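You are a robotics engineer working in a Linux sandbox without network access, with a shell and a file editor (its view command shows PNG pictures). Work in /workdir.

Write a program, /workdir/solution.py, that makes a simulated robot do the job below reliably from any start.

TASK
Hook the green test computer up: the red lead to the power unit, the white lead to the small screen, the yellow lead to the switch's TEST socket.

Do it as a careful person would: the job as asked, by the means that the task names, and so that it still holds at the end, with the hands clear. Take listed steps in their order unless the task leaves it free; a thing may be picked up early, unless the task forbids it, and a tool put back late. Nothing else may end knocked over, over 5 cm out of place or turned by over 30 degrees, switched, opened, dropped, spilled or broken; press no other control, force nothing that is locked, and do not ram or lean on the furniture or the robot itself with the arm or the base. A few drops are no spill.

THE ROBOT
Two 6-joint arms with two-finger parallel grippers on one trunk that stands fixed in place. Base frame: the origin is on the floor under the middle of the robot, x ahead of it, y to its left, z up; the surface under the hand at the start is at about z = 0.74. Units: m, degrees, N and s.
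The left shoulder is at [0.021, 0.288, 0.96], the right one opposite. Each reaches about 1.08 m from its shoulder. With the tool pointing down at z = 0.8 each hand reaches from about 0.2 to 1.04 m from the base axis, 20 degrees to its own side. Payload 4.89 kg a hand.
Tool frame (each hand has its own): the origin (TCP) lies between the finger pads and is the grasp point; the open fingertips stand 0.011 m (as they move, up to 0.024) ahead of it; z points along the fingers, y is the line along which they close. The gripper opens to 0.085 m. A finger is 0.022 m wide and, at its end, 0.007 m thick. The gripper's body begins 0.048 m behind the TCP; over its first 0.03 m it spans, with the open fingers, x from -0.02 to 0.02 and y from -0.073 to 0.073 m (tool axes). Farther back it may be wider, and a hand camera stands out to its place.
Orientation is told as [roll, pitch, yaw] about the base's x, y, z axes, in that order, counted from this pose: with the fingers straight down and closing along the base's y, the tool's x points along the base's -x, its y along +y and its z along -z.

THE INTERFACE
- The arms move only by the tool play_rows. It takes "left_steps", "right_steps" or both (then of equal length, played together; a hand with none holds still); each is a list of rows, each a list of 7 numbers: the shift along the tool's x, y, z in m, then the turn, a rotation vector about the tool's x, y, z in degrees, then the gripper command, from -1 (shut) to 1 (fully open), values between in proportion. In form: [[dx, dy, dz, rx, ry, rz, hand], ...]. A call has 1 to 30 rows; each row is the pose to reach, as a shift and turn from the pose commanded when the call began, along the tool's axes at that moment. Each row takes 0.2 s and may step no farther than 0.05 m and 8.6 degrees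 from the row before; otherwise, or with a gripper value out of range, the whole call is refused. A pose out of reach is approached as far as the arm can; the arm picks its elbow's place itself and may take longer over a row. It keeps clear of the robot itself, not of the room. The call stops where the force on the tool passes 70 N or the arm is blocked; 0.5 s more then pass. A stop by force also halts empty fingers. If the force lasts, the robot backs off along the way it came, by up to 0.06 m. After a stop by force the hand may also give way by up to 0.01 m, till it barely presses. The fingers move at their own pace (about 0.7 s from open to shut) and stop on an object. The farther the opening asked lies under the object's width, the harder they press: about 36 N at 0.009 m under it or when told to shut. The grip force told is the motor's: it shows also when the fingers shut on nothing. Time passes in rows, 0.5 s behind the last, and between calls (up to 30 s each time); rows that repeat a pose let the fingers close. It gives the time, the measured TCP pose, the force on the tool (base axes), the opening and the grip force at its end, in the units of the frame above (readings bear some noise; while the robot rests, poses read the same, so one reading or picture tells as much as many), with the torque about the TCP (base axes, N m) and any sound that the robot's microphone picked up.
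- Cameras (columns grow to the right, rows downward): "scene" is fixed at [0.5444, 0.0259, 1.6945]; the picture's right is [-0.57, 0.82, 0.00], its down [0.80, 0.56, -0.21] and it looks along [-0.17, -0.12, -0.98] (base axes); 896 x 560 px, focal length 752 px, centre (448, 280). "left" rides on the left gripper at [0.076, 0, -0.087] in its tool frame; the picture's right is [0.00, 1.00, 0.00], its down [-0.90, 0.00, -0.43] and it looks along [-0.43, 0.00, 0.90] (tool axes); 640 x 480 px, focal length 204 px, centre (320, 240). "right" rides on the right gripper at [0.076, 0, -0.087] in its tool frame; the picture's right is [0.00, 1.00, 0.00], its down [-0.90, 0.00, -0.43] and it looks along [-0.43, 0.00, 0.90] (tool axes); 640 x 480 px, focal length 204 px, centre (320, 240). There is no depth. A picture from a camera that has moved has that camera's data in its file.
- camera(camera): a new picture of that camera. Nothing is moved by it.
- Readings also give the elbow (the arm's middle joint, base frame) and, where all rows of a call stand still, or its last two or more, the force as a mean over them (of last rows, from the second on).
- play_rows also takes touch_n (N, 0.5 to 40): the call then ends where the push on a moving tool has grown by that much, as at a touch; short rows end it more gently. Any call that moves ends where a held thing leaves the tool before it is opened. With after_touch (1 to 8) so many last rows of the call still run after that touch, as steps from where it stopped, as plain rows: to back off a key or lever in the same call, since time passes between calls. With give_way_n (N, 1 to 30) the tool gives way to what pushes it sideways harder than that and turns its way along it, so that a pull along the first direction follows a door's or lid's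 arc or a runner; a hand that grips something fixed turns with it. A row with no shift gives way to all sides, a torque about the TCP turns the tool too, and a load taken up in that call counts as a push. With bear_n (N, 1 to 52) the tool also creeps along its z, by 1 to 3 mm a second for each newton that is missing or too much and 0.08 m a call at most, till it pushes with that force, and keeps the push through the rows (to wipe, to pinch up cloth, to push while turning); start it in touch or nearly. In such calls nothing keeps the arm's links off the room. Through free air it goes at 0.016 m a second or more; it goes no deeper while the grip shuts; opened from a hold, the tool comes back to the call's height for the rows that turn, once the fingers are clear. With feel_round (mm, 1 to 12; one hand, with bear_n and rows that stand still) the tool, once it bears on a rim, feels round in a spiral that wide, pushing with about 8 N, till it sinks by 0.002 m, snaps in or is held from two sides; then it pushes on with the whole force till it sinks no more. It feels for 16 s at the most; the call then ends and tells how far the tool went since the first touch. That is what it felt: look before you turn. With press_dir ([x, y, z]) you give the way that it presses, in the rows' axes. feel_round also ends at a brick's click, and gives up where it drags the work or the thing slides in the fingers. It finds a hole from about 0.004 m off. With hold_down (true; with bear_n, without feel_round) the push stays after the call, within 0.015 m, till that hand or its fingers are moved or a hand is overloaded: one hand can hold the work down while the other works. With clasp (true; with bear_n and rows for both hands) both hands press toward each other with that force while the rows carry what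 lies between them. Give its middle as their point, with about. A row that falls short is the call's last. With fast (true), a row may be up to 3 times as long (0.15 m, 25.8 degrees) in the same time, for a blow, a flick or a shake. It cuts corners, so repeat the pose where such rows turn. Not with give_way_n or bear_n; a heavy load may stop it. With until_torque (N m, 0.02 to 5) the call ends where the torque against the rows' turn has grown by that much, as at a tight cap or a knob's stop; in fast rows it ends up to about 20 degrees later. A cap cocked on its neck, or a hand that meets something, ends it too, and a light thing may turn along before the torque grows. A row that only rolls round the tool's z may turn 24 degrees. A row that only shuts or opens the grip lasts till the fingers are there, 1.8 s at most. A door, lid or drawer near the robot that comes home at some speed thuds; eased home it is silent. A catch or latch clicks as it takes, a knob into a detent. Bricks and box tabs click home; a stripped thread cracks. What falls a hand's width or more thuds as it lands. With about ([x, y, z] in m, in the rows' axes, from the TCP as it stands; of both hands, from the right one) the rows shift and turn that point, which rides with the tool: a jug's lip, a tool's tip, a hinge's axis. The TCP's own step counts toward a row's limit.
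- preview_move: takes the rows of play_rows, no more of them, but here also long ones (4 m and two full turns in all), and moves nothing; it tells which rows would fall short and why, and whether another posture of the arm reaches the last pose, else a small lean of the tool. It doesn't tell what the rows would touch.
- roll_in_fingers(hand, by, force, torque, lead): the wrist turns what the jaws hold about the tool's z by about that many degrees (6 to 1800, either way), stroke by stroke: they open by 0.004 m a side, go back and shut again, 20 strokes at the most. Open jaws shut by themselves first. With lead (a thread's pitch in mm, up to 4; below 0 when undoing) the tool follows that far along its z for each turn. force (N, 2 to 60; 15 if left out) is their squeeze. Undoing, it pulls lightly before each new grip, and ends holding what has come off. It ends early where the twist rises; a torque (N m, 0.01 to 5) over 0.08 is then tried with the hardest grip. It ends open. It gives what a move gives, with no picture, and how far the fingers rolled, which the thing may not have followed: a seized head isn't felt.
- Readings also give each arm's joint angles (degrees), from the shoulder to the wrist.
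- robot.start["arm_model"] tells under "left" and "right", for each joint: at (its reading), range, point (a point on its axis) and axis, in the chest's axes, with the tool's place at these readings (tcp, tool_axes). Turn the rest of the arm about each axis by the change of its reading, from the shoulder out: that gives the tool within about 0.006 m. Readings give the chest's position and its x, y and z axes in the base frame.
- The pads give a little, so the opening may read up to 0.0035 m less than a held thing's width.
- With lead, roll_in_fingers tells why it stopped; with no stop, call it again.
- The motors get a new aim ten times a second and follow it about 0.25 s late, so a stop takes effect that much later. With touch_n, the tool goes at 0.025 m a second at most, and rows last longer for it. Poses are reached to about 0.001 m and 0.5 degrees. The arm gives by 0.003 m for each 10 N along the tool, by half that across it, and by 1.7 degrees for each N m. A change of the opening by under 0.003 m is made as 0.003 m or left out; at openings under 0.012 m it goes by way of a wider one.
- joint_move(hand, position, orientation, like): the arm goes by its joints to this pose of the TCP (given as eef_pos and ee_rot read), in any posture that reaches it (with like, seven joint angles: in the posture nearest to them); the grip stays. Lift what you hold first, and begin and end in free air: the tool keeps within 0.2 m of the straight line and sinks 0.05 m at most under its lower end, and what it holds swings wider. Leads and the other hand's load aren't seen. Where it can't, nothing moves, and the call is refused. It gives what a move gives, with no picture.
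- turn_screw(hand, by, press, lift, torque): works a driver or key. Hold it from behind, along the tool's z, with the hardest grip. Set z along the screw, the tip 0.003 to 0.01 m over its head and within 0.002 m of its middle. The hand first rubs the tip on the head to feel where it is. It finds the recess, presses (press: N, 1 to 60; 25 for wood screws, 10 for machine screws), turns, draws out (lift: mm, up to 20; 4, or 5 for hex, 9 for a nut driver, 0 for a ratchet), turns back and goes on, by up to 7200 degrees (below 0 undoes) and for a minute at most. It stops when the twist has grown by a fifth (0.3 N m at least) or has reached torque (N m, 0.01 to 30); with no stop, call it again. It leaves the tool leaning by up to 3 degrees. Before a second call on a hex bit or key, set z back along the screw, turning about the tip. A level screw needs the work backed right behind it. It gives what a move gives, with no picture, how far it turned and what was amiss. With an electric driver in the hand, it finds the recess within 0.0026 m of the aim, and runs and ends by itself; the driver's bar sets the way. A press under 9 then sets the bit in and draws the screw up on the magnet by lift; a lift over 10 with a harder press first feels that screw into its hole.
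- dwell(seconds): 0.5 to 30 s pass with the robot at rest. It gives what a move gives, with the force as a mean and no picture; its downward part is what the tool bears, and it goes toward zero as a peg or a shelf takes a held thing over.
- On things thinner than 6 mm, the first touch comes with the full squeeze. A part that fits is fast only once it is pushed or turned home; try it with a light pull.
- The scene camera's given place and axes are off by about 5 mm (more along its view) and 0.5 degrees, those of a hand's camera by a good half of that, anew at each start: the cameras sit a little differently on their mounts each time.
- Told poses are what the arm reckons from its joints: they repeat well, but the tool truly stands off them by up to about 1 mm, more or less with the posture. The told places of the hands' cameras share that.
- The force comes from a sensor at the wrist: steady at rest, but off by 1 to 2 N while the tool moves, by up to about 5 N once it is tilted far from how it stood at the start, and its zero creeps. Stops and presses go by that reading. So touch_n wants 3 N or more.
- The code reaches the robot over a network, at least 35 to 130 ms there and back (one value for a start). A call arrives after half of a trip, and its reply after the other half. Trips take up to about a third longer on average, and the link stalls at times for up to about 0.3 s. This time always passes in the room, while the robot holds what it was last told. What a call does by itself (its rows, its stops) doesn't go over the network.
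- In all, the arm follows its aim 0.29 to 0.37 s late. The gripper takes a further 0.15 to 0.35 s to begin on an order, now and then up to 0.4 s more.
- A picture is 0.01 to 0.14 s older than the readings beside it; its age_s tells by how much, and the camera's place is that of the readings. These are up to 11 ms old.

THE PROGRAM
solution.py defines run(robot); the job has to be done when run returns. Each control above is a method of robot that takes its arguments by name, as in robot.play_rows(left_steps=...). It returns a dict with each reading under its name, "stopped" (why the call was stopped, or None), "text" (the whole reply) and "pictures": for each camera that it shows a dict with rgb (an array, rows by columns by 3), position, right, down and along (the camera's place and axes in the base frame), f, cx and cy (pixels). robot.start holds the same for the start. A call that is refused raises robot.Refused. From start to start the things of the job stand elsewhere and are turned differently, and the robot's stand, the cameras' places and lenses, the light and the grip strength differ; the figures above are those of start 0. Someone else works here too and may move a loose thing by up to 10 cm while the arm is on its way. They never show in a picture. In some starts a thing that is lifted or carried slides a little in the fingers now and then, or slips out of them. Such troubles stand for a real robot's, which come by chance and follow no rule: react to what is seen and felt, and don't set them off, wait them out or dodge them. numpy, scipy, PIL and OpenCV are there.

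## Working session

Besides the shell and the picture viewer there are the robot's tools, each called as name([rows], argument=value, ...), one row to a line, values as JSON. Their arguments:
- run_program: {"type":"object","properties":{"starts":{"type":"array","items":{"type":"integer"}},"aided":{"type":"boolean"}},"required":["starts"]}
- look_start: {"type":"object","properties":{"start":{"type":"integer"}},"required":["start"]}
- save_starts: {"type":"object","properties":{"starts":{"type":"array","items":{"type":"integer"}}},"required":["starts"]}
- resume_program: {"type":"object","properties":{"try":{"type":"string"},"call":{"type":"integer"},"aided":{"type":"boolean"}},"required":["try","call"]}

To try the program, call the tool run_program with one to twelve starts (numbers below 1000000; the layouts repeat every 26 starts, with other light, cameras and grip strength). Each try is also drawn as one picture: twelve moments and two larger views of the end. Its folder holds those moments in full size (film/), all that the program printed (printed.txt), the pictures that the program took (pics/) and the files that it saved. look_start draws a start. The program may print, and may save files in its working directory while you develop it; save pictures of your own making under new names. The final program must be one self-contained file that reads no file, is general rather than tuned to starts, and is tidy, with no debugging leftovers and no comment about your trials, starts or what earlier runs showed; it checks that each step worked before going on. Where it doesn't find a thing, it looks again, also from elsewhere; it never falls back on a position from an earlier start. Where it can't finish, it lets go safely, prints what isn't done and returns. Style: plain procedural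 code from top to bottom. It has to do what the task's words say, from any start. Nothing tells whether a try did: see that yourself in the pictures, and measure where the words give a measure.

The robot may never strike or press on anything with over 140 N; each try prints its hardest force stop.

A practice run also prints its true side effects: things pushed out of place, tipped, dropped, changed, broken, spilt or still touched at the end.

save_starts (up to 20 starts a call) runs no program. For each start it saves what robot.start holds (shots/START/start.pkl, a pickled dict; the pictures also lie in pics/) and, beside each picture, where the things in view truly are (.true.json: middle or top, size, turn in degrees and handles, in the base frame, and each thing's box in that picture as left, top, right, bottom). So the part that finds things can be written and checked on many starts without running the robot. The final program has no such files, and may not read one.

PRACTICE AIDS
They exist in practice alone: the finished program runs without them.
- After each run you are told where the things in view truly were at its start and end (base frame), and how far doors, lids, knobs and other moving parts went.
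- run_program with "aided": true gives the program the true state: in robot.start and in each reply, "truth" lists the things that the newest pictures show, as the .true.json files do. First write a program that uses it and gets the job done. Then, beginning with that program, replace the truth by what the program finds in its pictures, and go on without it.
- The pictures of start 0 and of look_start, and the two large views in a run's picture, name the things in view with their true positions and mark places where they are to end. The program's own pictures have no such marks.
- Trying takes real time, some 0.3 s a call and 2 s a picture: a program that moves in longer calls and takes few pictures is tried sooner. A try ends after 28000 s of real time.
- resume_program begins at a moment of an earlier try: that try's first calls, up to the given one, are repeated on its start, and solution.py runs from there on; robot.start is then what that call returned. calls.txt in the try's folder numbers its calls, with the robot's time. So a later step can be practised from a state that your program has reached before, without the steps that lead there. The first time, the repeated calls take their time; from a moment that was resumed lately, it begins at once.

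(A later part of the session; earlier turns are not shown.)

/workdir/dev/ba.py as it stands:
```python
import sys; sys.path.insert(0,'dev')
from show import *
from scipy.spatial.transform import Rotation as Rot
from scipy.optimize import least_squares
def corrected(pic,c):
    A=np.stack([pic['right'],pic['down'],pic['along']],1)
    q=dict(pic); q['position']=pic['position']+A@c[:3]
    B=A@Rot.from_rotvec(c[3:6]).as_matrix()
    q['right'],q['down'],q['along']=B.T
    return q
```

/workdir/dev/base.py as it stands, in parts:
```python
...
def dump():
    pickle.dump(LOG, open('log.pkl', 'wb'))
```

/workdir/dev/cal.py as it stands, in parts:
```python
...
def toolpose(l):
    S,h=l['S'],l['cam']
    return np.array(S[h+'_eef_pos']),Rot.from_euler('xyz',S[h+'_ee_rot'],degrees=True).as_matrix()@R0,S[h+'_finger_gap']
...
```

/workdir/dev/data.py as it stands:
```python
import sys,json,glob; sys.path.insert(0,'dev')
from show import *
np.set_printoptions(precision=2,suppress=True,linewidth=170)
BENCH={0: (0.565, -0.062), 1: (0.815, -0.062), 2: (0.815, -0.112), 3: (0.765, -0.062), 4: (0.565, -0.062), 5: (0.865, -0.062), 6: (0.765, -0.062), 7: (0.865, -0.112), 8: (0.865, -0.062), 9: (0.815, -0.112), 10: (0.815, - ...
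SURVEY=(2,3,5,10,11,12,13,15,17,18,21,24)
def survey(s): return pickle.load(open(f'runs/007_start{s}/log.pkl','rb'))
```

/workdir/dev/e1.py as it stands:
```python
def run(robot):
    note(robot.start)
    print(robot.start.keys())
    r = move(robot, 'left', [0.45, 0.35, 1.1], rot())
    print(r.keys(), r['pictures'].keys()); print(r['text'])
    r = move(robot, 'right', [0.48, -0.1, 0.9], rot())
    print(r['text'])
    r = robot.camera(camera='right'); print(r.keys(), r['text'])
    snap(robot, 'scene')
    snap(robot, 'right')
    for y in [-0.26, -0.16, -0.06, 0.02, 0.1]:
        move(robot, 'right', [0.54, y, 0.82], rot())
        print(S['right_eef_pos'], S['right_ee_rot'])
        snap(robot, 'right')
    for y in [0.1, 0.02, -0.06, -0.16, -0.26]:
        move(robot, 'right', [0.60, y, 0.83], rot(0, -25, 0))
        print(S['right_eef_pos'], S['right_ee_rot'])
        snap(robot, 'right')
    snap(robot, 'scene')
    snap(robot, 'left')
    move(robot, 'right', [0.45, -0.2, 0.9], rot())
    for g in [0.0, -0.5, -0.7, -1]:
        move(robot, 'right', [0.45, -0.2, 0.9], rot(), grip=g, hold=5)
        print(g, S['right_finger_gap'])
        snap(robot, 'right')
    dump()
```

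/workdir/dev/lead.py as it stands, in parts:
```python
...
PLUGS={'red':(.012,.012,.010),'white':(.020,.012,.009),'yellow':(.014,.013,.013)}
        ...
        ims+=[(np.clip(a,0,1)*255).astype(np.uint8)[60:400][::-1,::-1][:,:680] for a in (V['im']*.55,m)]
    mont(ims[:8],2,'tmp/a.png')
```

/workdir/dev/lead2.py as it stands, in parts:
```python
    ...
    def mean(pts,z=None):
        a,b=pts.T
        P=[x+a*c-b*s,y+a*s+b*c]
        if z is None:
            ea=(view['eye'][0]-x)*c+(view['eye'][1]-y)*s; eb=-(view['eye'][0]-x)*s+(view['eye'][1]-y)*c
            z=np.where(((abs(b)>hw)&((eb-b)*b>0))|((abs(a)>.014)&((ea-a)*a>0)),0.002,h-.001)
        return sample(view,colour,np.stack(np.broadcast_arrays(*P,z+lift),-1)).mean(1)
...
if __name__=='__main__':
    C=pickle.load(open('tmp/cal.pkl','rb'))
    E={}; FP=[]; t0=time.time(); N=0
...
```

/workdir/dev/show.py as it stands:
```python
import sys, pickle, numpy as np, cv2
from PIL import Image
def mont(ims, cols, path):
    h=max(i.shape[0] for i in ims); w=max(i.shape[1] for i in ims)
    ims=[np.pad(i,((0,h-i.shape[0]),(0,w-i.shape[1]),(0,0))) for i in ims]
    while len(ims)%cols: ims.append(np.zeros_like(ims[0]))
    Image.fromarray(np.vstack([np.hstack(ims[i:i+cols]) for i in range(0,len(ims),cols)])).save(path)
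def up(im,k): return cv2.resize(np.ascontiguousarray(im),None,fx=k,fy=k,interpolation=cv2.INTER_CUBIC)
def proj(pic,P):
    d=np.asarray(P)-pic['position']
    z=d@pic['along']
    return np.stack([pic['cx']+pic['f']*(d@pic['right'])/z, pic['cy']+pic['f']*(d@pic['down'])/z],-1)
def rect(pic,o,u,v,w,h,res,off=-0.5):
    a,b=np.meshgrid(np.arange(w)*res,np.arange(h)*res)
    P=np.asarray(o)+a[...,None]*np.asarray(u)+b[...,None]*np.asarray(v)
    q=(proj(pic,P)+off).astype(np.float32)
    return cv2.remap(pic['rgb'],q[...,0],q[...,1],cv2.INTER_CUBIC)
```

```bash
cd /workdir; cat > dev/t.py <<'E'
import sys; sys.path.insert(0,'dev')
from lead2 import *
C=pickle.load(open('tmp/cal.pkl','rb'))
ims=[]
for s in SURVEY:
    L=survey(s); xf,yv=BENCH[s]
    for i,l in enumerate(L):
        if l['tag']!='plug': continue
        p=np.array(l['S']['right_eef_pos'])
        t=min([t for t in l['truth'] if 'plug' in t['name']],key=lambda t:np.hypot(*(np.array(t['centre'])-p)[:2]))
        if 'white' not in t['name'] and s not in (12,13,17): continue
        pic=corrected(l['pic'],C[s,'right']); a=np.radians(t['yaw']+90); u=np.array([np.cos(a),np.sin(a),0]); v=np.array([-u[1],u[0],0])
        w,h,tip=PLUGS[t['name'].split()[0]]
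        c=np.array(t['centre'])-u*tip/2; c[2]=.74+h
        im=rect(pic,c+u*.035+v*.025,-v,-u,166,280,.0003).copy()
        for da in(-.014,.014):
            for db in(-w/2,w/2): cv2.circle(im,(int((.025-db)/.0003),int((.035-da)/.0003)),1,(255,0,255),-1)
        cv2.putText(im,'%d/%d'%(s,i),(2,270),0,.5,(0,255,0)); ims.append(im)
mont(ims[:32],8,'tmp/a.png')
E
python3 dev/t.py
```

```text
(no output)
```

View /workdir/tmp/a.png

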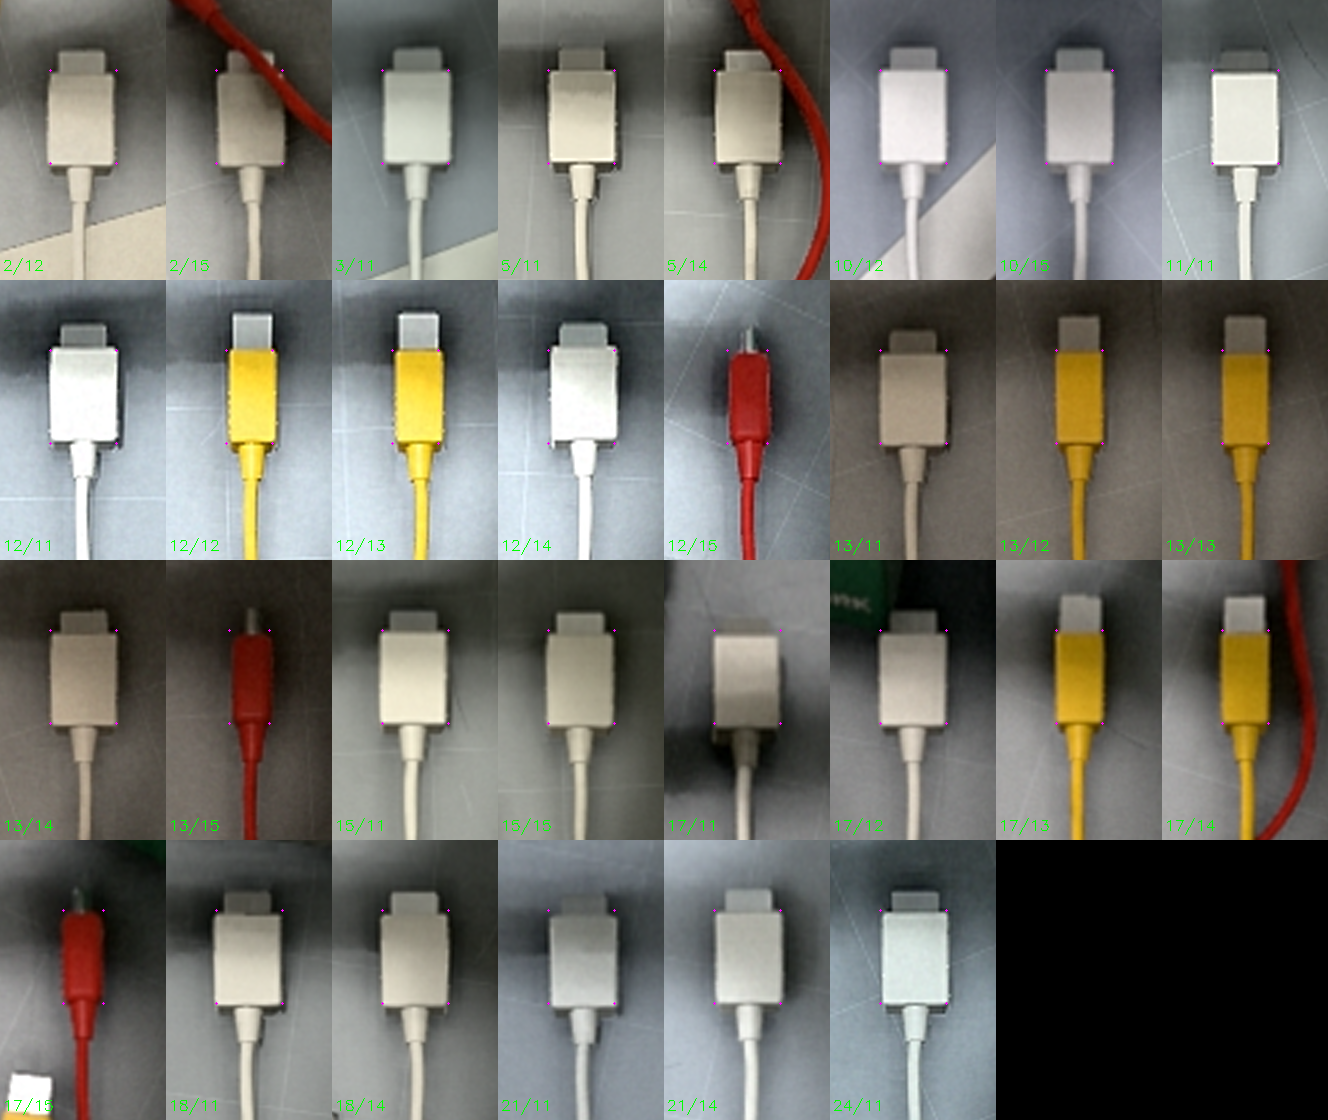

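```bash
cd /workdir; cat > dev/t.py <<'E'
import sys; sys.path.insert(0,'dev')
from data import *
L=pickle.load(open('runs/006_start0/log.pkl','rb'))
print([(i,l['tag']) for i,l in enumerate(L)])
ims=[up(l['pic']['rgb'][215:335,275:365],3) for l in L if l['tag'] in('shut','pre','in')]
mont(ims[:12],4,'tmp/a.png')
E
python3 dev/t.py; cat runs/007_start3/calls.txt | head -5
```

```text
[(0, 'shut'), (1, 'pre'), (2, 'pre'), (3, 'in'), (4, 'up'), (5, 'shut'), (6, 'pre'), (7, 'pre'), (8, 'in'), (9, 'up'), (10, 'shut'), (11, 'pre'), (12, 'pre'), (13, 'in'), (14, 'up')]
1 2.1 s play_rows
2 4.2 s play_rows
3 4.2 s camera
4 6.5 s play_rows
5 6.6 s camera
```

View /workdir/tmp/a.png

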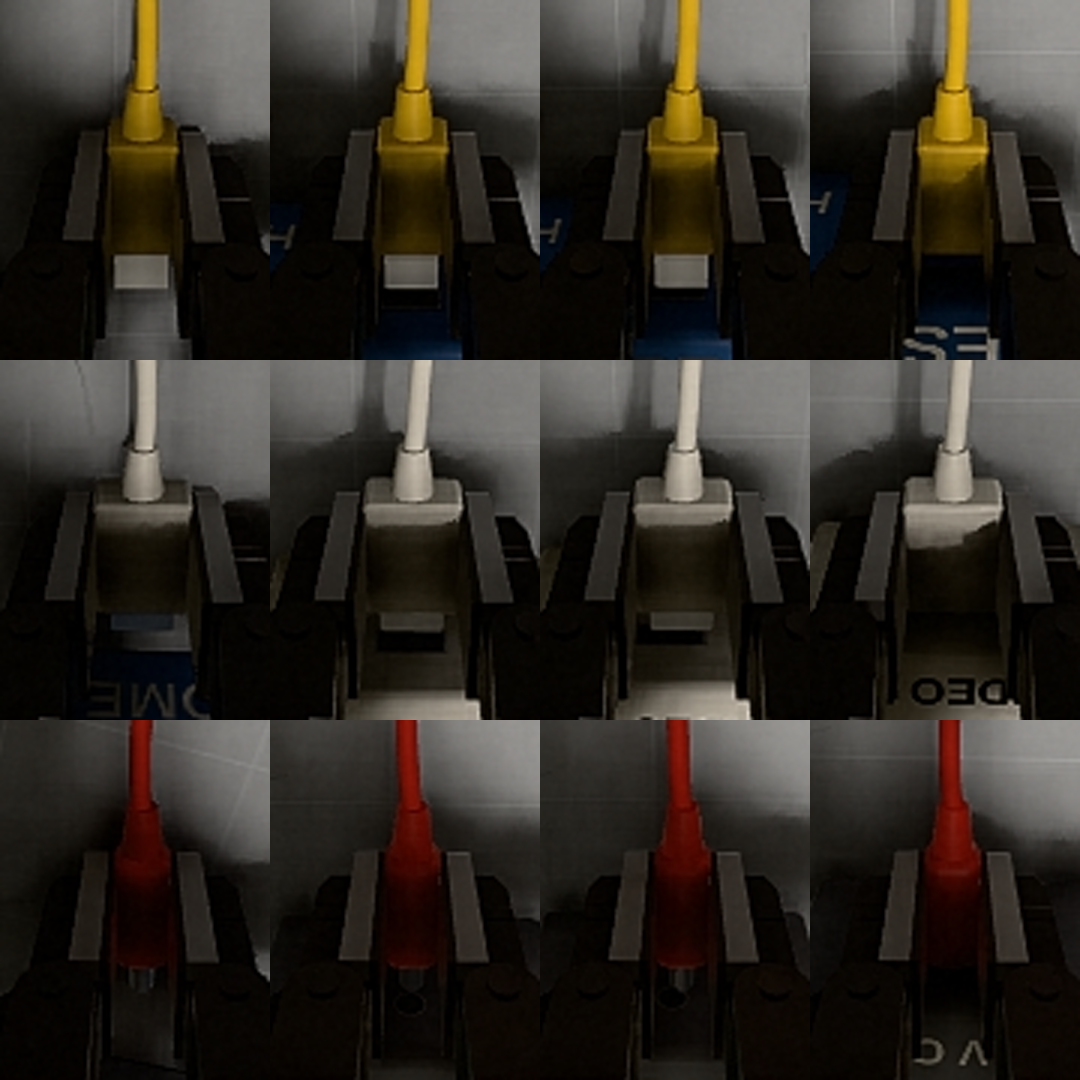

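```bash
cd /workdir; df -h . | tail -1; ls runs/007_start3/pics | head -8; cat runs/007_start3/pics/$(ls runs/007_start3/pics | grep json | sed -n 4p) | head -c 600; grep -n -i -A3 "preview" dev/e1.py dev/e2.py | head -30; grep -i -m6 "row\|reach" runs/003_start24/printed.txt runs/004_start0/printed.txt | cut -c1-330
```

```text
/dev/vda        252G  2.0G   80G   3% /
000_left.json
000_left.png
000_right.json
000_right.png
000_scene.json
000_scene.png
003_right.json
003_right.png
{"position": [0.6184, -0.2684, 0.9615], "right": [-0.001, 1.0, -0.0004], "down": [0.9033, 0.001, 0.429], "along": [0.429, 0.0001, -0.9033], "f": 203.5, "cx": 320.0, "cy": 240.0, "age_s": 0.047}grep: runs/003_start24/printed.txt: No such file or directory
```

```bash
cd /workdir; cat > solution.py <<'E'
def run(robot):
    for rows in ([[-0.1,0,0.1,0,0,0,1]], [[-0.6,0,0.3,0,0,0,1]], [[-0.1,0,0.1,0,0,0,1],[-0.47,0,0.3,0,0,0,1]]):
        r = robot.preview_move(right_steps=rows)
        print({k: v for k, v in r.items() if k != 'pictures'})
    r = robot.play_rows(right_steps=[[0,0,0.01,0,0,0,1]])
    print(r['text'])
    print([k for k in robot.start])
E
```

```text
(no output)
```

run_program(starts=[0], aided=true)

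```text
start 0: the program ran to its end; ended at 1 s after 4 calls; force stops 0; side effects: none; picture: runs/008_start0/film.png
truly, at the start (base frame, m): red lead middle [0.446, 0.004, 0.743]; red plug middle [0.519, 0.073, 0.746], turned -75.0 degrees; red plug middle [0.539, -0.025, 0.746], turned -77.0 degrees; white lead middle [0.421, -0.122, 0.743]; white plug middle [0.525, 0.028, 0.746], turned -85.0 degrees; white plug middle [0.535, -0.261, 0.746], turned -89.0 degrees; yellow lead middle [0.456, -0.117, 0.743]; yellow plug middle [0.533, -0.073, 0.746], turned -89.0 degrees; yellow plug middle [0.534, -0.159, 0.746], turned -89.0 degrees; pencil middle [0.685, 0.255, 0.744], turned 8.0 degrees; red tray middle [0.47, 0.285, 0.753], turned -90.0 degrees; parts bin middle [0.69, 0.4, 0.802], turned -90.0 degrees
truly, at the end (base frame, m): red lead middle [0.446, 0.004, 0.743]; red plug middle [0.519, 0.073, 0.746], turned -75.0 degrees; red plug middle [0.539, -0.025, 0.746], turned -77.0 degrees; white lead middle [0.421, -0.122, 0.743]; white plug middle [0.525, 0.028, 0.746], turned -85.0 degrees; white plug middle [0.535, -0.261, 0.746], turned -89.0 degrees; yellow lead middle [0.456, -0.117, 0.743]; yellow plug middle [0.533, -0.073, 0.746], turned -89.0 degrees; yellow plug middle [0.534, -0.159, 0.746], turned -89.0 degrees; pencil middle [0.685, 0.255, 0.744], turned 8.0 degrees; red tray middle [0.47, 0.285, 0.753], turned -90.0 degrees; parts bin middle [0.69, 0.4, 0.802], turned -90.0 degrees
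'white lead', 'centre': [0.421, -0.122, 0.743], 'corners': [[0.509, -0.261, 0.746], [0.499, 0.025, 0.746], [0.418, 0.003, 0.746], [0.426, -0.247, 0.742]], 'top_z': 0.746}, {'name': 'white plug', 'centre': [0.525, 0.028, 0.746], 'size': [0.02, 0.012, 0.037], 'yaw': -85.0, 'tilt': 90, 'foot_top_z': [0.74, 0.752]}, {'name': 'white plug', 'centre': [0.535, -0.261, 0.746], 'size': [0.02, 0.012, 0.037], 'yaw': -89.0, 'tilt': 90, 'foot_top_z': [0.74, 0.752]}, {'name': 'yellow lead', 'centre': [0.456, -0.117, 0.743], 'corners': [[0.506, -0.16, 0.746], [0.504, -0.074, 0.746], [0.436, -0.086, 0.742], [0.43, -0.143, 0.742]], 'top_z': 0.746}, {'name': 'yellow plug', 'centre': [0.533, -0.073, 0.746], 'size': [0.014, 0.013, 0.041], 'yaw': -89.0, 'tilt': 90, 'foot_top_z': [0.74, 0.753]}, {'name': 'yellow plug', 'centre': [0.534, -0.159, 0.746], 'size': [0.014, 0.013, 0.041], 'yaw': -89.0, 'tilt': 90, 'foot_top_z': [0.74, 0.753]}, {'name': 'pencil', 'centre': [0.685, 0.255, 0.744], 'size': [0.172, 0.008, 0.008], 'yaw': 8.0, 'tilt': 0, 'foot_top_z': [0.74, 0.748]}, {'name': 'red tray', 'centre': [0.47, 0.285, 0.753], 'size': [0.105, 0.125, 0.026], 'yaw': -90.0, 'tilt': 0, 'foot_top_z': [0.74, 0.766]}, {'name': 'parts bin', 'centre': [0.69, 0.4, 0.802], 'size': [0.15, 0.235, 0.125], 'yaw': -90.0, 'tilt': 0, 'foot_top_z': [0.74, 0.865], 'handles': [[0.576, 0.4, 0.805]]}]}
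time: 1.3
left_eef_pos: [0.5908, 0.1224, 1.0996]
left_ee_rot: [-0.1, -0.1, -0.1]
left_ft_force: [0.0, -0.1, 0.1]
left_torque: [0.02, 0.0, 0.0]
left_finger_gap: 0.0853
left_finger_force: 0.0
left_joint angles: [16.5, 13.9, 0.0, 80.6, 94.6, 90.0, 16.5]
left_elbow: [0.156, 0.384, 1.3719]
right_eef_pos: [0.5049, -0.2432, 1.0957]
right_ee_rot: [0.1, 0.0, 0.0]
right_ft_force: [-0.1, 0.1, -0.2]
right_torque: [-0.01, -0.01, 0.02]
right_finger_gap: 0.0853
right_finger_force: 0.0
right_joint angles: [5.4, -4.0, 0.0, 100.8, 96.8, 89.9, 5.4]
right_elbow: [0.0301, -0.4159, 1.3839]
right joints allow a turn about the tool's z of: [170.0, -180.0]
chest position: [-0.0001, 0.0002, 0.9601]
chest axes: [[1.0, 0.0, 0.0], [0.0, 1.0, 0.0], [0.0, 0.0, 1.0]]
['stopped', 'text', 'time', 'left_eef_pos', 'left_ee_rot', 'left_ft_force', 'left_torque', 'left_finger_gap', 'left_finger_force', 'left_joint angles', 'left_elbow', 'right_eef_pos', 'right_ee_rot', 'right_ft_force', 'right_torque', 'right_finger_gap', 'right_finger_force', 'right_joint angles', 'right_elbow', 'chest position', 'chest axes', 'truth', 'pictures', 'arm_model']
```

```bash
cd /workdir; head -3 runs/008_start0/printed.txt | sed "s/'truth': \[.*\]}\]}/TRUTH/" | cut -c1-900
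```

```text
{'stopped': None, 'text': 'every row is in reach', 'every row is in reach': '', TRUTH
{'stopped': None, 'text': 'right hand would fall short: row 1 (row 1: joint 3 at its end (1 is at the shoulder); short by 0.168 m and 0.0 degrees; no clear posture reaches the last pose from here)', 'right hand would fall short': 'row 1 (row 1: joint 3 at its end (1 is at the shoulder); short by 0.168 m and 0.0 degrees; no clear posture reaches the last pose from here)', TRUTH
{'stopped': None, 'text': 'right hand would fall short: row 2 (row 2: joint 3 at its end (1 is at the shoulder); short by 0.011 m and 0.0 degrees; no clear posture reaches the last pose from here; it does with the tool turned by [21.0, -21.0, 0.0] degrees about the base axes)', 'right hand would fall short': 'row 2 (row 2: joint 3 at its end (1 is at the shoulder); short by 0.011 m and 0.0 degrees; no clear posture reaches the last pose from here; it does with the tool turned by [21.0, -21.0, 0.0] degrees about the base axes)', TRUTH
```

```bash
cd /workdir; cat > dev/core.py <<'E'
"""Hooks the green test computer up to the power unit, the small screen and the switch.

Unless a name says otherwise, places are in the bench frame: x is zero on the units' front faces
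and negative in front of them, y runs to the left from the computer's middle, z is the height
above the table. Lengths are in metres, yaw and pitch in degrees.
"""
import cv2
import numpy as np
from scipy.ndimage import map_coordinates
from scipy.optimize import least_squares
from scipy.spatial.transform import Rotation

# The leads in the order of the job, with their plugs' sizes and their sockets.
LEADS = {
    'red': dict(width=0.012, height=0.012, tip=0.010, sockets=('POWER', 'power unit')),
    'white': dict(width=0.020, height=0.012, tip=0.009, sockets=('VIDEO', 'screen')),
    'yellow': dict(width=0.014, height=0.013, tip=0.013, sockets=('NETWORK', 'TEST')),
}
HALF_BODY = 0.014       # half the length of a plug's body
GRIP_BACK = 0.002       # a plug is gripped this far behind the middle of its body
CABLE = 0.004           # a cable's thickness
# Socket shapes: width, height, the name on the computer and the name on another unit.
SHAPES = {
    'round': (0.0072, 0.0072, 'POWER', 'power unit'),
    'flat': (0.0168, 0.0072, 'VIDEO', 'screen'),
    'square': (0.0146, 0.0108, 'NETWORK', 'switch'),
}

TABLE = 0.74            # rough height of the table in the base frame; each hand feels it
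OPEN = 0.085            # the gripper's full opening
TIP_OPEN, TIP_SHUT = 0.011, 0.0244      # fingertips ahead of the TCP
FINGER = 0.0075         # a fingertip's thickness
TRAVEL = 0.090          # TCP height at which fingers and a held plug pass over everything
REST = {'left': (0.5, 0.36, 1.08), 'right': (0.5, -0.4, 1.05)}      # base frame
SIDE = {'left': 1, 'right': -1}
POINTING_DOWN = np.diag([-1.0, 1.0, -1.0])

# The top view: its corner, its size in pixels of 1 mm, and the height of its plane.
MAP_CORNER, MAP_SIZE, MAP_HEIGHT = np.array([-0.33, -0.47]), (420, 740), 0.012
FACE_PIXEL = 0.00025    # pixel size of the view of the units' faces

read = {}       # the newest readings
aim = {}        # hand -> commanded place and axes (base frame) and opening
mount = {}      # hand -> correction of its camera's pose
table = {}      # hand -> the table's height as that hand feels it
bench = {}      # origin and axes of the bench frame
sockets = {}    # name -> its place, the hand that serves it, and whether it is plugged
heard = []      # all sounds so far


class CannotFinish(Exception):
    pass


# ---------------------------------------------------------------- frames and motion

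def ramp(value, low, high):
    return np.clip((value - low) / (high - low), 0, 1)


def ahead(yaw):
    """The level unit vector of a heading."""
    yaw = np.radians(yaw)
    return np.stack([np.cos(yaw), np.sin(yaw)], -1)


def to_base(place):
    return bench['origin'] + bench['axes'] @ np.asarray(place, float)


def to_bench(place):
    return bench['axes'].T @ (np.asarray(place, float) - bench['origin'])


def set_bench(x, y, yaw):
    bench['origin'] = np.array([x, y, TABLE])
    bench['axes'] = Rotation.from_euler('z', yaw, degrees=True).as_matrix()


def measured(hand):
    """The tool's place and axes in the base frame."""
    turn = Rotation.from_euler('xyz', read[hand + '_ee_rot'], degrees=True)
    return np.array(read[hand + '_eef_pos'], float), turn.as_matrix() @ POINTING_DOWN


def here(hand):
    return to_bench(measured(hand)[0])


def push_felt(hand):
    """How hard the tool presses toward the units."""
    return -bench['axes'][:, 0] @ read[hand + '_ft_force']


def take(reply):
    read.update(reply)
    heard.extend(line for line in reply['text'].splitlines() if line.startswith('heard'))


def row_to(hand, place, yaw, pitch):
    """The shift and turn from the commanded pose to this one, along the tool's axes."""
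    turn = Rotation.from_euler('xyz', [0, pitch, yaw], degrees=True).as_matrix()
    axes = aim[hand]['axes']
    goal_axes = bench['axes'] @ turn @ POINTING_DOWN
    return np.concatenate([axes.T @ (to_base(place) - aim[hand]['place']),
                           Rotation.from_matrix(axes.T @ goal_axes).as_rotvec(degrees=True)])


def in_reach(robot, hand, place, yaw=0.0, pitch=0.0):
    row = [*row_to(hand, place, yaw, pitch).tolist(), 1.0]
    return 'short' not in robot.preview_move(**{hand + '_steps': [row]})['text']


def play(robot, hand, row, step=0.04, rest=1, touch=None):
    """Plays one straight move and keeps track of the commanded pose. True if it wasn't stopped."""
    count = max(1, np.linalg.norm(row[:3]) / step, np.linalg.norm(row[3:]) / 7)
    count = min(int(np.ceil(count)), 30 - rest)
    grip = float(np.clip(2 * aim[hand]['gap'] / OPEN - 1, -1, 1))
    rows = [[*(row * min(k / count, 1)).tolist(), grip] for k in range(1, count + rest + 1)]
    take(robot.play_rows(**{hand + '_steps': rows}, **({'touch_n': touch} if touch else {})))

    place = aim[hand]['place'] + aim[hand]['axes'] @ row[:3]
    axes = aim[hand]['axes'] @ Rotation.from_rotvec(row[3:], degrees=True).as_matrix()
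    real_place, real_axes = measured(hand)
    loaded = np.linalg.norm(read[hand + '_ft_force']) > 2.5
    arrived = not read['stopped'] and (loaded or np.linalg.norm(real_place - place) < 0.003)
    trust = 1.0 if not arrived else 0.0 if loaded else 0.3
    error = Rotation.from_matrix(axes.T @ real_axes).as_rotvec()
    aim[hand]['place'] = place + trust * (real_place - place)
    aim[hand]['axes'] = axes @ Rotation.from_rotvec(trust * error).as_matrix()
    return arrived


def move(robot, hand, place, yaw=0.0, pitch=0.0, **how):
    return play(robot, hand, row_to(hand, place, yaw, pitch), **how)


def shift(robot, hand, by, **how):
    """Moves the tool by this much without turning it."""
    return play(robot, hand, np.append(aim[hand]['axes'].T @ bench['axes'] @ by, [0, 0, 0]), **how)


def set_gap(robot, hand, gap):
    """Opens or shuts the fingers on the spot and returns their opening."""
    aim[hand]['gap'] = gap
    play(robot, hand, np.zeros(6), rest=3)
    return read[hand + '_finger_gap']


def rise(robot, hand, **how):
    """Goes straight up to the travelling height."""
    climb = TRAVEL - here(hand)[2]
    return climb < 0.003 or shift(robot, hand, [0, 0, climb], step=0.012, **how)


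def go_to_rest(robot, hand):
    if np.linalg.norm(measured(hand)[0] - REST[hand]) > 0.01:
        rise(robot, hand)
        aim[hand]['gap'] = OPEN
        place = to_bench(REST[hand])
        if here(hand)[0] > -0.06 and here(hand)[2] < 0.2:
            shift(robot, hand, [-0.06 - here(hand)[0], 0, 0.04])
        move(robot, hand, place, -np.degrees(np.arcsin(bench['axes'][1, 0])))


def travel(robot, hand, place, yaw=0.0, pitch=0.0):
    """Brings an empty, open hand to a pose above the bench, with the other hand out of its way."""
    go_to_rest(robot, 'left' if hand == 'right' else 'right')
    rise(robot, hand)
    aim[hand]['gap'] = OPEN
    return in_reach(robot, hand, place, yaw, pitch) and move(robot, hand, place, yaw, pitch, rest=3)


# ---------------------------------------------------------------- cameras

def camera_from(picture, origin, axes):
    """A picture with its camera's pose in the frame of this origin and these axes."""
    own = np.stack([picture['right'], picture['down'], picture['along']], 1)
    return dict(rgb=picture['rgb'], eye=axes.T @ (picture['position'] - origin), axes=axes.T @ own,
                f=picture['f'], centre=np.array([picture['cx'], picture['cy']]) - 0.5)


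def corrected(camera, by):
    return dict(camera, eye=camera['eye'] + camera['axes'] @ by[:3],
                axes=camera['axes'] @ Rotation.from_rotvec(by[3:]).as_matrix())


def look(robot, hand):
    picture = robot.camera(camera=hand)['pictures'][hand]
    return corrected(camera_from(picture, bench['origin'], bench['axes']), mount[hand])


def project(camera, points):
    local = (points - camera['eye']) @ camera['axes']
    return camera['centre'] + camera['f'] * local[..., :2] / np.maximum(local[..., 2:], 1e-3)


def resample(camera, points):
    """The colours that the camera sees at a grid of points."""
    pixels = project(camera, points).astype(np.float32)
    return cv2.remap(camera['rgb'], pixels, None, cv2.INTER_CUBIC,
                     borderMode=cv2.BORDER_REPLICATE).astype(np.float32)


def finger_outline(gap):
    """Points on the open pads' outline (tool frame), with the way along it and the way outward."""
    outline = []
    for side in (-1, 1):
        y = side * gap / 2
        outline += [([x, y, TIP_OPEN], [1, 0, 0], [0, 0, 1]) for x in np.linspace(-0.005, 0.005, 7)]
        outline += [([-0.011, y, TIP_OPEN - z], [0, 0, 1], [-1, 0, 0]) for z in np.linspace(0.006, 0.02, 7)]
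        outline += [([0.010, y + side * d, TIP_OPEN - 0.0022], [0, 1, 0], [0, 0, 1])
                    for d in np.linspace(0.001, 0.005, 5)]
    return [np.array(part, float) for part in zip(*outline)]


def fit_mount(cameras, gap):
    """The camera correction that lays the pads' outline on the pictures, and the share that fits."""
    camera = dict(cameras[0], eye=np.mean([c['eye'] for c in cameras], 0),
                  axes=np.mean([c['axes'] for c in cameras], 0))
    light = np.max([cv2.GaussianBlur(c['rgb'].max(2).astype(np.float32), (0, 0), 0.6) for c in cameras], 0)
    points, along, outward = finger_outline(gap)
    pixels = project(camera, points)
    normal = (project(camera, points + 0.001 * along) - pixels)[:, ::-1] * [1, -1]
    normal *= np.sign(np.sum(normal * (project(camera, points + 0.001 * outward) - pixels), 1))[:, None]
    normal /= np.linalg.norm(normal, axis=1)[:, None]

    def light_at(where):
        return map_coordinates(light, [where[..., 1], where[..., 0]], order=1)

    across = np.arange(-0.009, 0.0091, 0.00075)
    shifts = np.stack(np.meshgrid(across, across, 1.5 * across[::2]), -1).reshape(-1, 3)
    pixels = project(camera, points - (shifts @ camera['axes'].T)[:, None])
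    contrast = light_at(pixels + 1.2 * normal) - light_at(pixels - 1.2 * normal)
    by = np.append(shifts[np.argmax(contrast.sum(1))], [0, 0, 0])
    steps = np.linspace(-2, 2, 41)
    for _ in range(3):
        pixels = project(corrected(camera, by), points)
        slope = np.gradient(light_at(pixels[:, None] + steps[:, None] * normal[:, None]), axis=1)
        weight = np.maximum(slope, 0) ** 2 + 1e-9
        edges = pixels + (weight @ steps / weight.sum(1))[:, None] * normal

        def misfit(c):
            return np.sum((project(corrected(camera, c), points) - edges) * normal, 1)

        by = least_squares(lambda c: np.concatenate([2 * np.tanh(misfit(c) / 0.6), c[:3] / 0.003, c[3:] / 0.005]),
                           by, x_scale=0.001).x
    return by, np.mean((abs(misfit(by)) < 0.5) & (slope.max(1) > 0.3))


def calibrate(robot, hand):
    """Finds how the hand's camera sits on its mount, from its own fingers seen against the mat."""
    cameras = []
    for x, y in ((-0.18, 0.06), (-0.16, 0.09), (-0.20, 0.02), (-0.14, 0.12), (-0.22, 0.10)):
        travel(robot, hand, [x, SIDE[hand] * y, 0.13])
        cameras.append(camera_from(robot.camera(camera=hand)['pictures'][hand], *measured(hand)))
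        if len(cameras) > 1:
            mount[hand], share = fit_mount(cameras, read[hand + '_finger_gap'])
            if share > 0.85:
                return
    if share < 0.6:
        raise CannotFinish(f'the {hand} camera does not show its fingers clearly')


# ---------------------------------------------------------------- the bench and its sockets

def green_blob(rgb):
    """The largest green patch of a picture."""
    green = cv2.inRange(cv2.cvtColor(np.clip(rgb, 0, 255).astype(np.uint8), cv2.COLOR_RGB2HSV),
                        (45, 60, 18), (88, 255, 255))
    green = cv2.morphologyEx(green, cv2.MORPH_OPEN, np.ones((3, 3)))
    green = cv2.morphologyEx(green, cv2.MORPH_CLOSE, np.ones((5, 5)))
    count, labels, stats, _ = cv2.connectedComponentsWithStats(green)
    return labels == (1 + np.argmax(stats[1:, cv2.CC_STAT_AREA]) if count > 1 else -1)


def computer_in(pictures):
    """The rough middle of the green computer (base frame), or None."""
    best, best_area = None, 0.003
    for picture in pictures:
        camera = camera_from(picture, np.zeros(3), np.eye(3))
        rows, columns = np.nonzero(green_blob(camera['rgb']))
        if len(rows) > 100:
            ray = camera['axes'] @ [*((np.array([columns.mean(), rows.mean()]) - camera['centre']) / camera['f']), 1]
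            depth = (TABLE + 0.032 - camera['eye'][2]) / ray[2]
            area = len(rows) * (depth / camera['f']) ** 2
            if depth > 0 and best_area < area < 0.05:
                best, best_area = camera['eye'] + depth * ray, area
    return best


def find_computer(robot):
    """Sets the bench frame roughly."""
    set_bench(0, 0, 0)
    middle = computer_in(robot.start['pictures'].values())
    for x, y in ((0.5, -0.1), (0.7, -0.1), (0.6, -0.35), (0.5, 0.1)):
        if middle is None:
            travel(robot, 'right', [x, y, 0.33])
            middle = computer_in(robot.camera(camera=name)['pictures'][name] for name in ('right', 'scene'))
    if middle is None:
        raise CannotFinish('the green computer is not to be seen')
    set_bench(middle[0] - 0.048, middle[1], 0)


def find_front(robot):
    """Lays the bench frame on the line where the computer's front face meets the table."""
    x, y = np.meshgrid(np.arange(-0.1, 0.1, 0.001), np.arange(-0.16, 0.16, 0.001), indexing='ij')
    for back, side in ((0.05, 0.0), (0.08, -0.03), (0.03, 0.03)):
        travel(robot, 'right', [-back, side, 0.15], pitch=-20)
        green = green_blob(resample(look(robot, 'right'), np.stack([x, y, np.full_like(x, 0.002)], -1)))
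        columns = np.nonzero(green.any(0))[0]
        if len(columns) < 100:
            continue
        xs, ys = x[np.argmax(green[:, columns], 0), 0], y[0, columns]
        slope = np.median((xs[60:] - xs[:-60]) / (ys[60:] - ys[:-60]))
        on_line = abs(xs - slope * ys - np.median(xs - slope * ys)) < 0.003
        if on_line.sum() > 80:
            slope, offset = np.polyfit(ys[on_line], xs[on_line], 1)
            middle = (ys[on_line].min() + ys[on_line].max()) / 2
            set_bench(*to_base([offset + slope * middle, middle, 0])[:2], -np.degrees(np.arctan(slope)))
            return
    raise CannotFinish("the computer's front face is not to be seen")


def face_points(y, z, half_width, half_height):
    """A grid on the plane of the units' faces, as somebody in front of them sees it."""
    right, down = np.meshgrid(np.arange(-half_width, half_width, FACE_PIXEL),
                              np.arange(-half_height, half_height, FACE_PIXEL))
    return np.stack([np.zeros_like(right), y - right, z - down], -1)


def socket_shape(shape, grow):
    width, height = SHAPES[shape][:2]
    a, b = np.meshgrid(np.arange(-56, 57) * FACE_PIXEL, np.arange(-44, 45) * FACE_PIXEL)
    out = np.hypot(a, b) - width / 2 if shape == 'round' else np.maximum(abs(a) - width / 2, abs(b) - height / 2)
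    return np.clip((grow - out) / FACE_PIXEL + 0.5, 0, 1).astype(np.float32)


def sockets_in(camera):
    """The sockets in a picture, as names and points: symmetric patches on an evenly coloured face."""
    points = face_points(camera['eye'][1], 0.034, 0.125, 0.026)
    face = resample(camera, points)
    scores, colours = [], []
    for shape in SHAPES:
        inside, ring = socket_shape(shape, -0.0006), socket_shape(shape, 0.0036) - socket_shape(shape, 0.0012)
        inside, ring = inside / inside.sum(), ring / ring.sum()
        colour = cv2.filter2D(face, -1, ring)
        spread = np.sqrt(np.maximum(cv2.filter2D(face * face, -1, ring) - colour ** 2, 0).sum(2))
        scores.append(np.linalg.norm(cv2.filter2D(face, -1, inside) - colour, axis=2)
                      / (spread + 3 + 0.04 * np.linalg.norm(colour, axis=2)))
        colours.append(colour)
    best = np.pad(np.max(scores, 0)[48:-48, 56:-56], ((48, 48), (56, 56)))
    face = cv2.GaussianBlur(face, (0, 0), 1.5)
    found = []
    while best.max() > 1.5:
        row, column = np.unravel_index(np.argmax(best), best.shape)
        best[:, max(0, column - 80):column + 80] = 0
        index = np.argmax([score[row, column] for score in scores])
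        width, height, on_computer, on_other = list(SHAPES.values())[index]
        a, b = int(width / 2 / FACE_PIXEL) + 8, int(height / 2 / FACE_PIXEL) + 8
        patch = face[row - b - 12:row + b + 13, column - a - 12:column + a + 13]
        symmetry = cv2.matchTemplate(patch, patch[12:-12, 12:-12][::-1, ::-1].copy(), cv2.TM_CCOEFF_NORMED)
        if symmetry.max() > 0.78:
            i, j = np.unravel_index(np.argmax(symmetry), symmetry.shape)
            red, green, blue = colours[index][row, column]
            name = on_computer if green > 1.35 * red and green > blue else on_other
            found.append((name, points[row, column] - np.array([0, j - 12, i - 12]) * FACE_PIXEL / 2))
    return found


def reads_as(camera, point, word):
    """How well the light lettering under a socket matches a word."""
    label = resample(camera, face_points(point[1], point[2] - 0.019, 0.025, 0.009)).min(2)
    ink = label > (np.percentile(label, 30) + np.percentile(label, 97)) / 2
    left, top, width, height = cv2.boundingRect(cv2.morphologyEx(ink.astype(np.uint8), cv2.MORPH_OPEN, np.ones((3, 3))))
    if min(width, height) < 10:
        return -1.0
    drawn = cv2.putText(np.zeros((80, 260), np.uint8), word, (10, 60), cv2.FONT_HERSHEY_SIMPLEX, 2, 255, 7)
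    x, y, w, h = cv2.boundingRect(drawn)
    drawn, label = (cv2.GaussianBlur(cv2.resize(image, (96, 24), interpolation=cv2.INTER_AREA), (0, 0), 2)
                    for image in (drawn[y:y + h, x:x + w].astype(np.float32), label[top:top + height, left:left + width]))
    return np.corrcoef(drawn.ravel(), label.ravel())[0, 1]


def locate_sockets(sightings):
    """Triangulates the sockets that one hand saw twice or more; they share one plane and one height."""
    groups = []
    for name, point, camera in sightings:
        group = next((g for g in groups if g[0][0] == name and abs(g[0][1][1] - point[1]) < 0.012), None)
        if group is None:
            groups.append([(name, point, camera)])
        else:
            group.append((name, point, camera))
    groups = [group for group in groups if len(group) > 1]
    if not groups:
        return {}
    height = np.median([point[2] for group in groups for _, point, _ in group])
    groups = [group for group in groups if abs(np.mean([point[2] for _, point, _ in group]) - height) < 0.005]

    def places(v):
        return [np.array([v[0] + v[1] * y, y, v[2]]) for y in v[3:]]

    def misfit(v):
        return np.concatenate([[v[1] / 0.01]] + [
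            (project(camera, place) - project(camera, point)) / 0.3
            for place, group in zip(places(v), groups) for _, point, camera in group])

    fit = least_squares(misfit, [0, 0, height] + [group[0][1][1] for group in groups], loss='soft_l1', x_scale=0.001)
    located, best_reading = {}, 0.3
    for place, group in sorted(zip(places(fit.x), groups), key=lambda pair: len(pair[1])):
        if group[0][0] != 'switch':
            located[group[0][0]] = place
            continue
        test, home = (np.median([reads_as(camera, point, word) for _, point, camera in group])
                      for word in ('TEST', 'HOME'))
        if test > max(home + 0.1, best_reading):
            located['TEST'], best_reading = place, test
    return located


def find_sockets(robot):
    """Looks along the faces; a socket is served by the nearer of the hands that saw it."""
    wanted = [name for lead in LEADS.values() for name in lead['sockets']]
    sightings = {'right': [], 'left': []}
    for stations, x, pitch in ((np.arange(-0.34, 0.22, 0.09), 0.012, -25), (np.arange(-0.385, 0.26, 0.09), 0.0, -33)):
        for hand in sightings:
            for y in stations:
                if SIDE[hand] * to_base([0, y, 0])[1] > -0.07 and travel(robot, hand, [x, y, TRAVEL], pitch=pitch):
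                    camera = look(robot, hand)
                    sightings[hand] += [(name, point, camera) for name, point in sockets_in(camera)]
            for name, place in locate_sockets(sightings[hand]).items():
                if name not in sockets or SIDE[hand] * to_base(place)[1] > 0:
                    sockets[name] = dict(place=place, hand=hand, plugged=False)
        if all(name in sockets for name in wanted):
            break
    else:
        raise CannotFinish('not found: the socket ' + ', '.join(name for name in wanted if name not in sockets))

    places = {name: to_base(socket['place']) for name, socket in sockets.items()}
    xs, ys, _ = np.transpose(list(places.values()))
    slope, offset = np.polyfit(ys, xs, 1)
    set_bench(offset + slope * bench['origin'][1], bench['origin'][1], -np.degrees(np.arctan(slope)))
    for name, place in places.items():
        sockets[name]['place'] = to_bench(place)


# ---------------------------------------------------------------- the leads

def top_view(camera):
    """A picture laid flat on the table, with a soft mask for each lead."""
    x, y = MAP_CORNER[:, None, None] + np.indices(MAP_SIZE) / 1000
    points = np.stack([x, y, np.full_like(x, MAP_HEIGHT)], -1)
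    column, row = np.moveaxis(project(camera, points) - camera['centre'], -1, 0)
    seen = (abs(column) < 318) & (row > -238) & ((row < 22) | (abs(column) < 58) & (row < 115))    # not the fingers
    image = cv2.GaussianBlur(resample(camera, points), (0, 0), 0.7)
    on_mat = seen & (x < -0.02) & (x > -0.21) & (abs(y + 0.08) < 0.28)
    mat = np.median(image[on_mat if on_mat.sum() > 2000 else seen], 0)
    r, g, b = np.moveaxis(np.maximum(image, 0) / np.maximum(mat, 1) + 0.03, -1, 0)
    ground = cv2.morphologyEx(cv2.medianBlur(r, 5), cv2.MORPH_CLOSE, np.ones((9, 9)))
    ground = cv2.morphologyEx(ground, cv2.MORPH_OPEN, cv2.getStructuringElement(cv2.MORPH_ELLIPSE, (35, 35)))
    masks = {
        'red': ramp((r - np.maximum(g, b)) / r, 0.2, 0.42) * ramp(r, 0.15, 0.3) * ramp(g / r, 0.68, 0.56),
        'white': ramp(r / ground, 1.06, 1.24) * ramp(b / r, 0.55, 0.7) * ramp(g / r, 0.7, 0.8),
        'yellow': ramp((np.minimum(r, g) - b) / np.maximum(r, g), 0.25, 0.45) * ramp(g / r, 0.5, 0.62)
        * ramp(g / r, 1.15, 1.0) * ramp(r, 0.2, 0.4),
    }
    view = {colour: (mask * seen).astype(np.float32) for colour, mask in masks.items()}
    return dict(view, light=np.log(r), seen=seen.astype(np.float32), eye=camera['eye'])


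def sample(view, layer, xy, z):
    """A layer of the top view where it shows points at the height z."""
    eye = view['eye']
    flat = eye[:2] + (xy - eye[:2]) * np.asarray((eye[2] - MAP_HEIGHT) / (eye[2] - z))[..., None]
    return map_coordinates(layer, np.moveaxis((flat - MAP_CORNER) * 1000, -1, 0), order=1)


def spread_out(poses, along, across):
    """A grid of points around each pose (x, y, yaw): so far along it and so far to its left."""
    a, b = (part.ravel()[:, None] for part in np.meshgrid(along, across))
    poses = np.asarray(poses)[..., None, :]
    return poses[..., :2] + a * ahead(poses[..., 2]) + b * ahead(poses[..., 2] + 90)


def plug_score(view, colour, poses):
    """How much the mask at each pose looks like a plug's body with a cable behind it."""
    half, height, tip = LEADS[colour]['width'] / 2, LEADS[colour]['height'], LEADS[colour]['tip']

    def cover(along, across, heights):
        points = spread_out(poses, along, across)
        return [sample(view, view[colour], points, z) for z in heights]

    def outside(along, across):
        return np.minimum(*cover(along, across, (0.002, height - 0.001))).mean(1)

    length = np.linspace(-0.0125, 0.0125, 8)
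    body = cover(length, np.linspace(0.0015 - half, half - 0.0015, 4),
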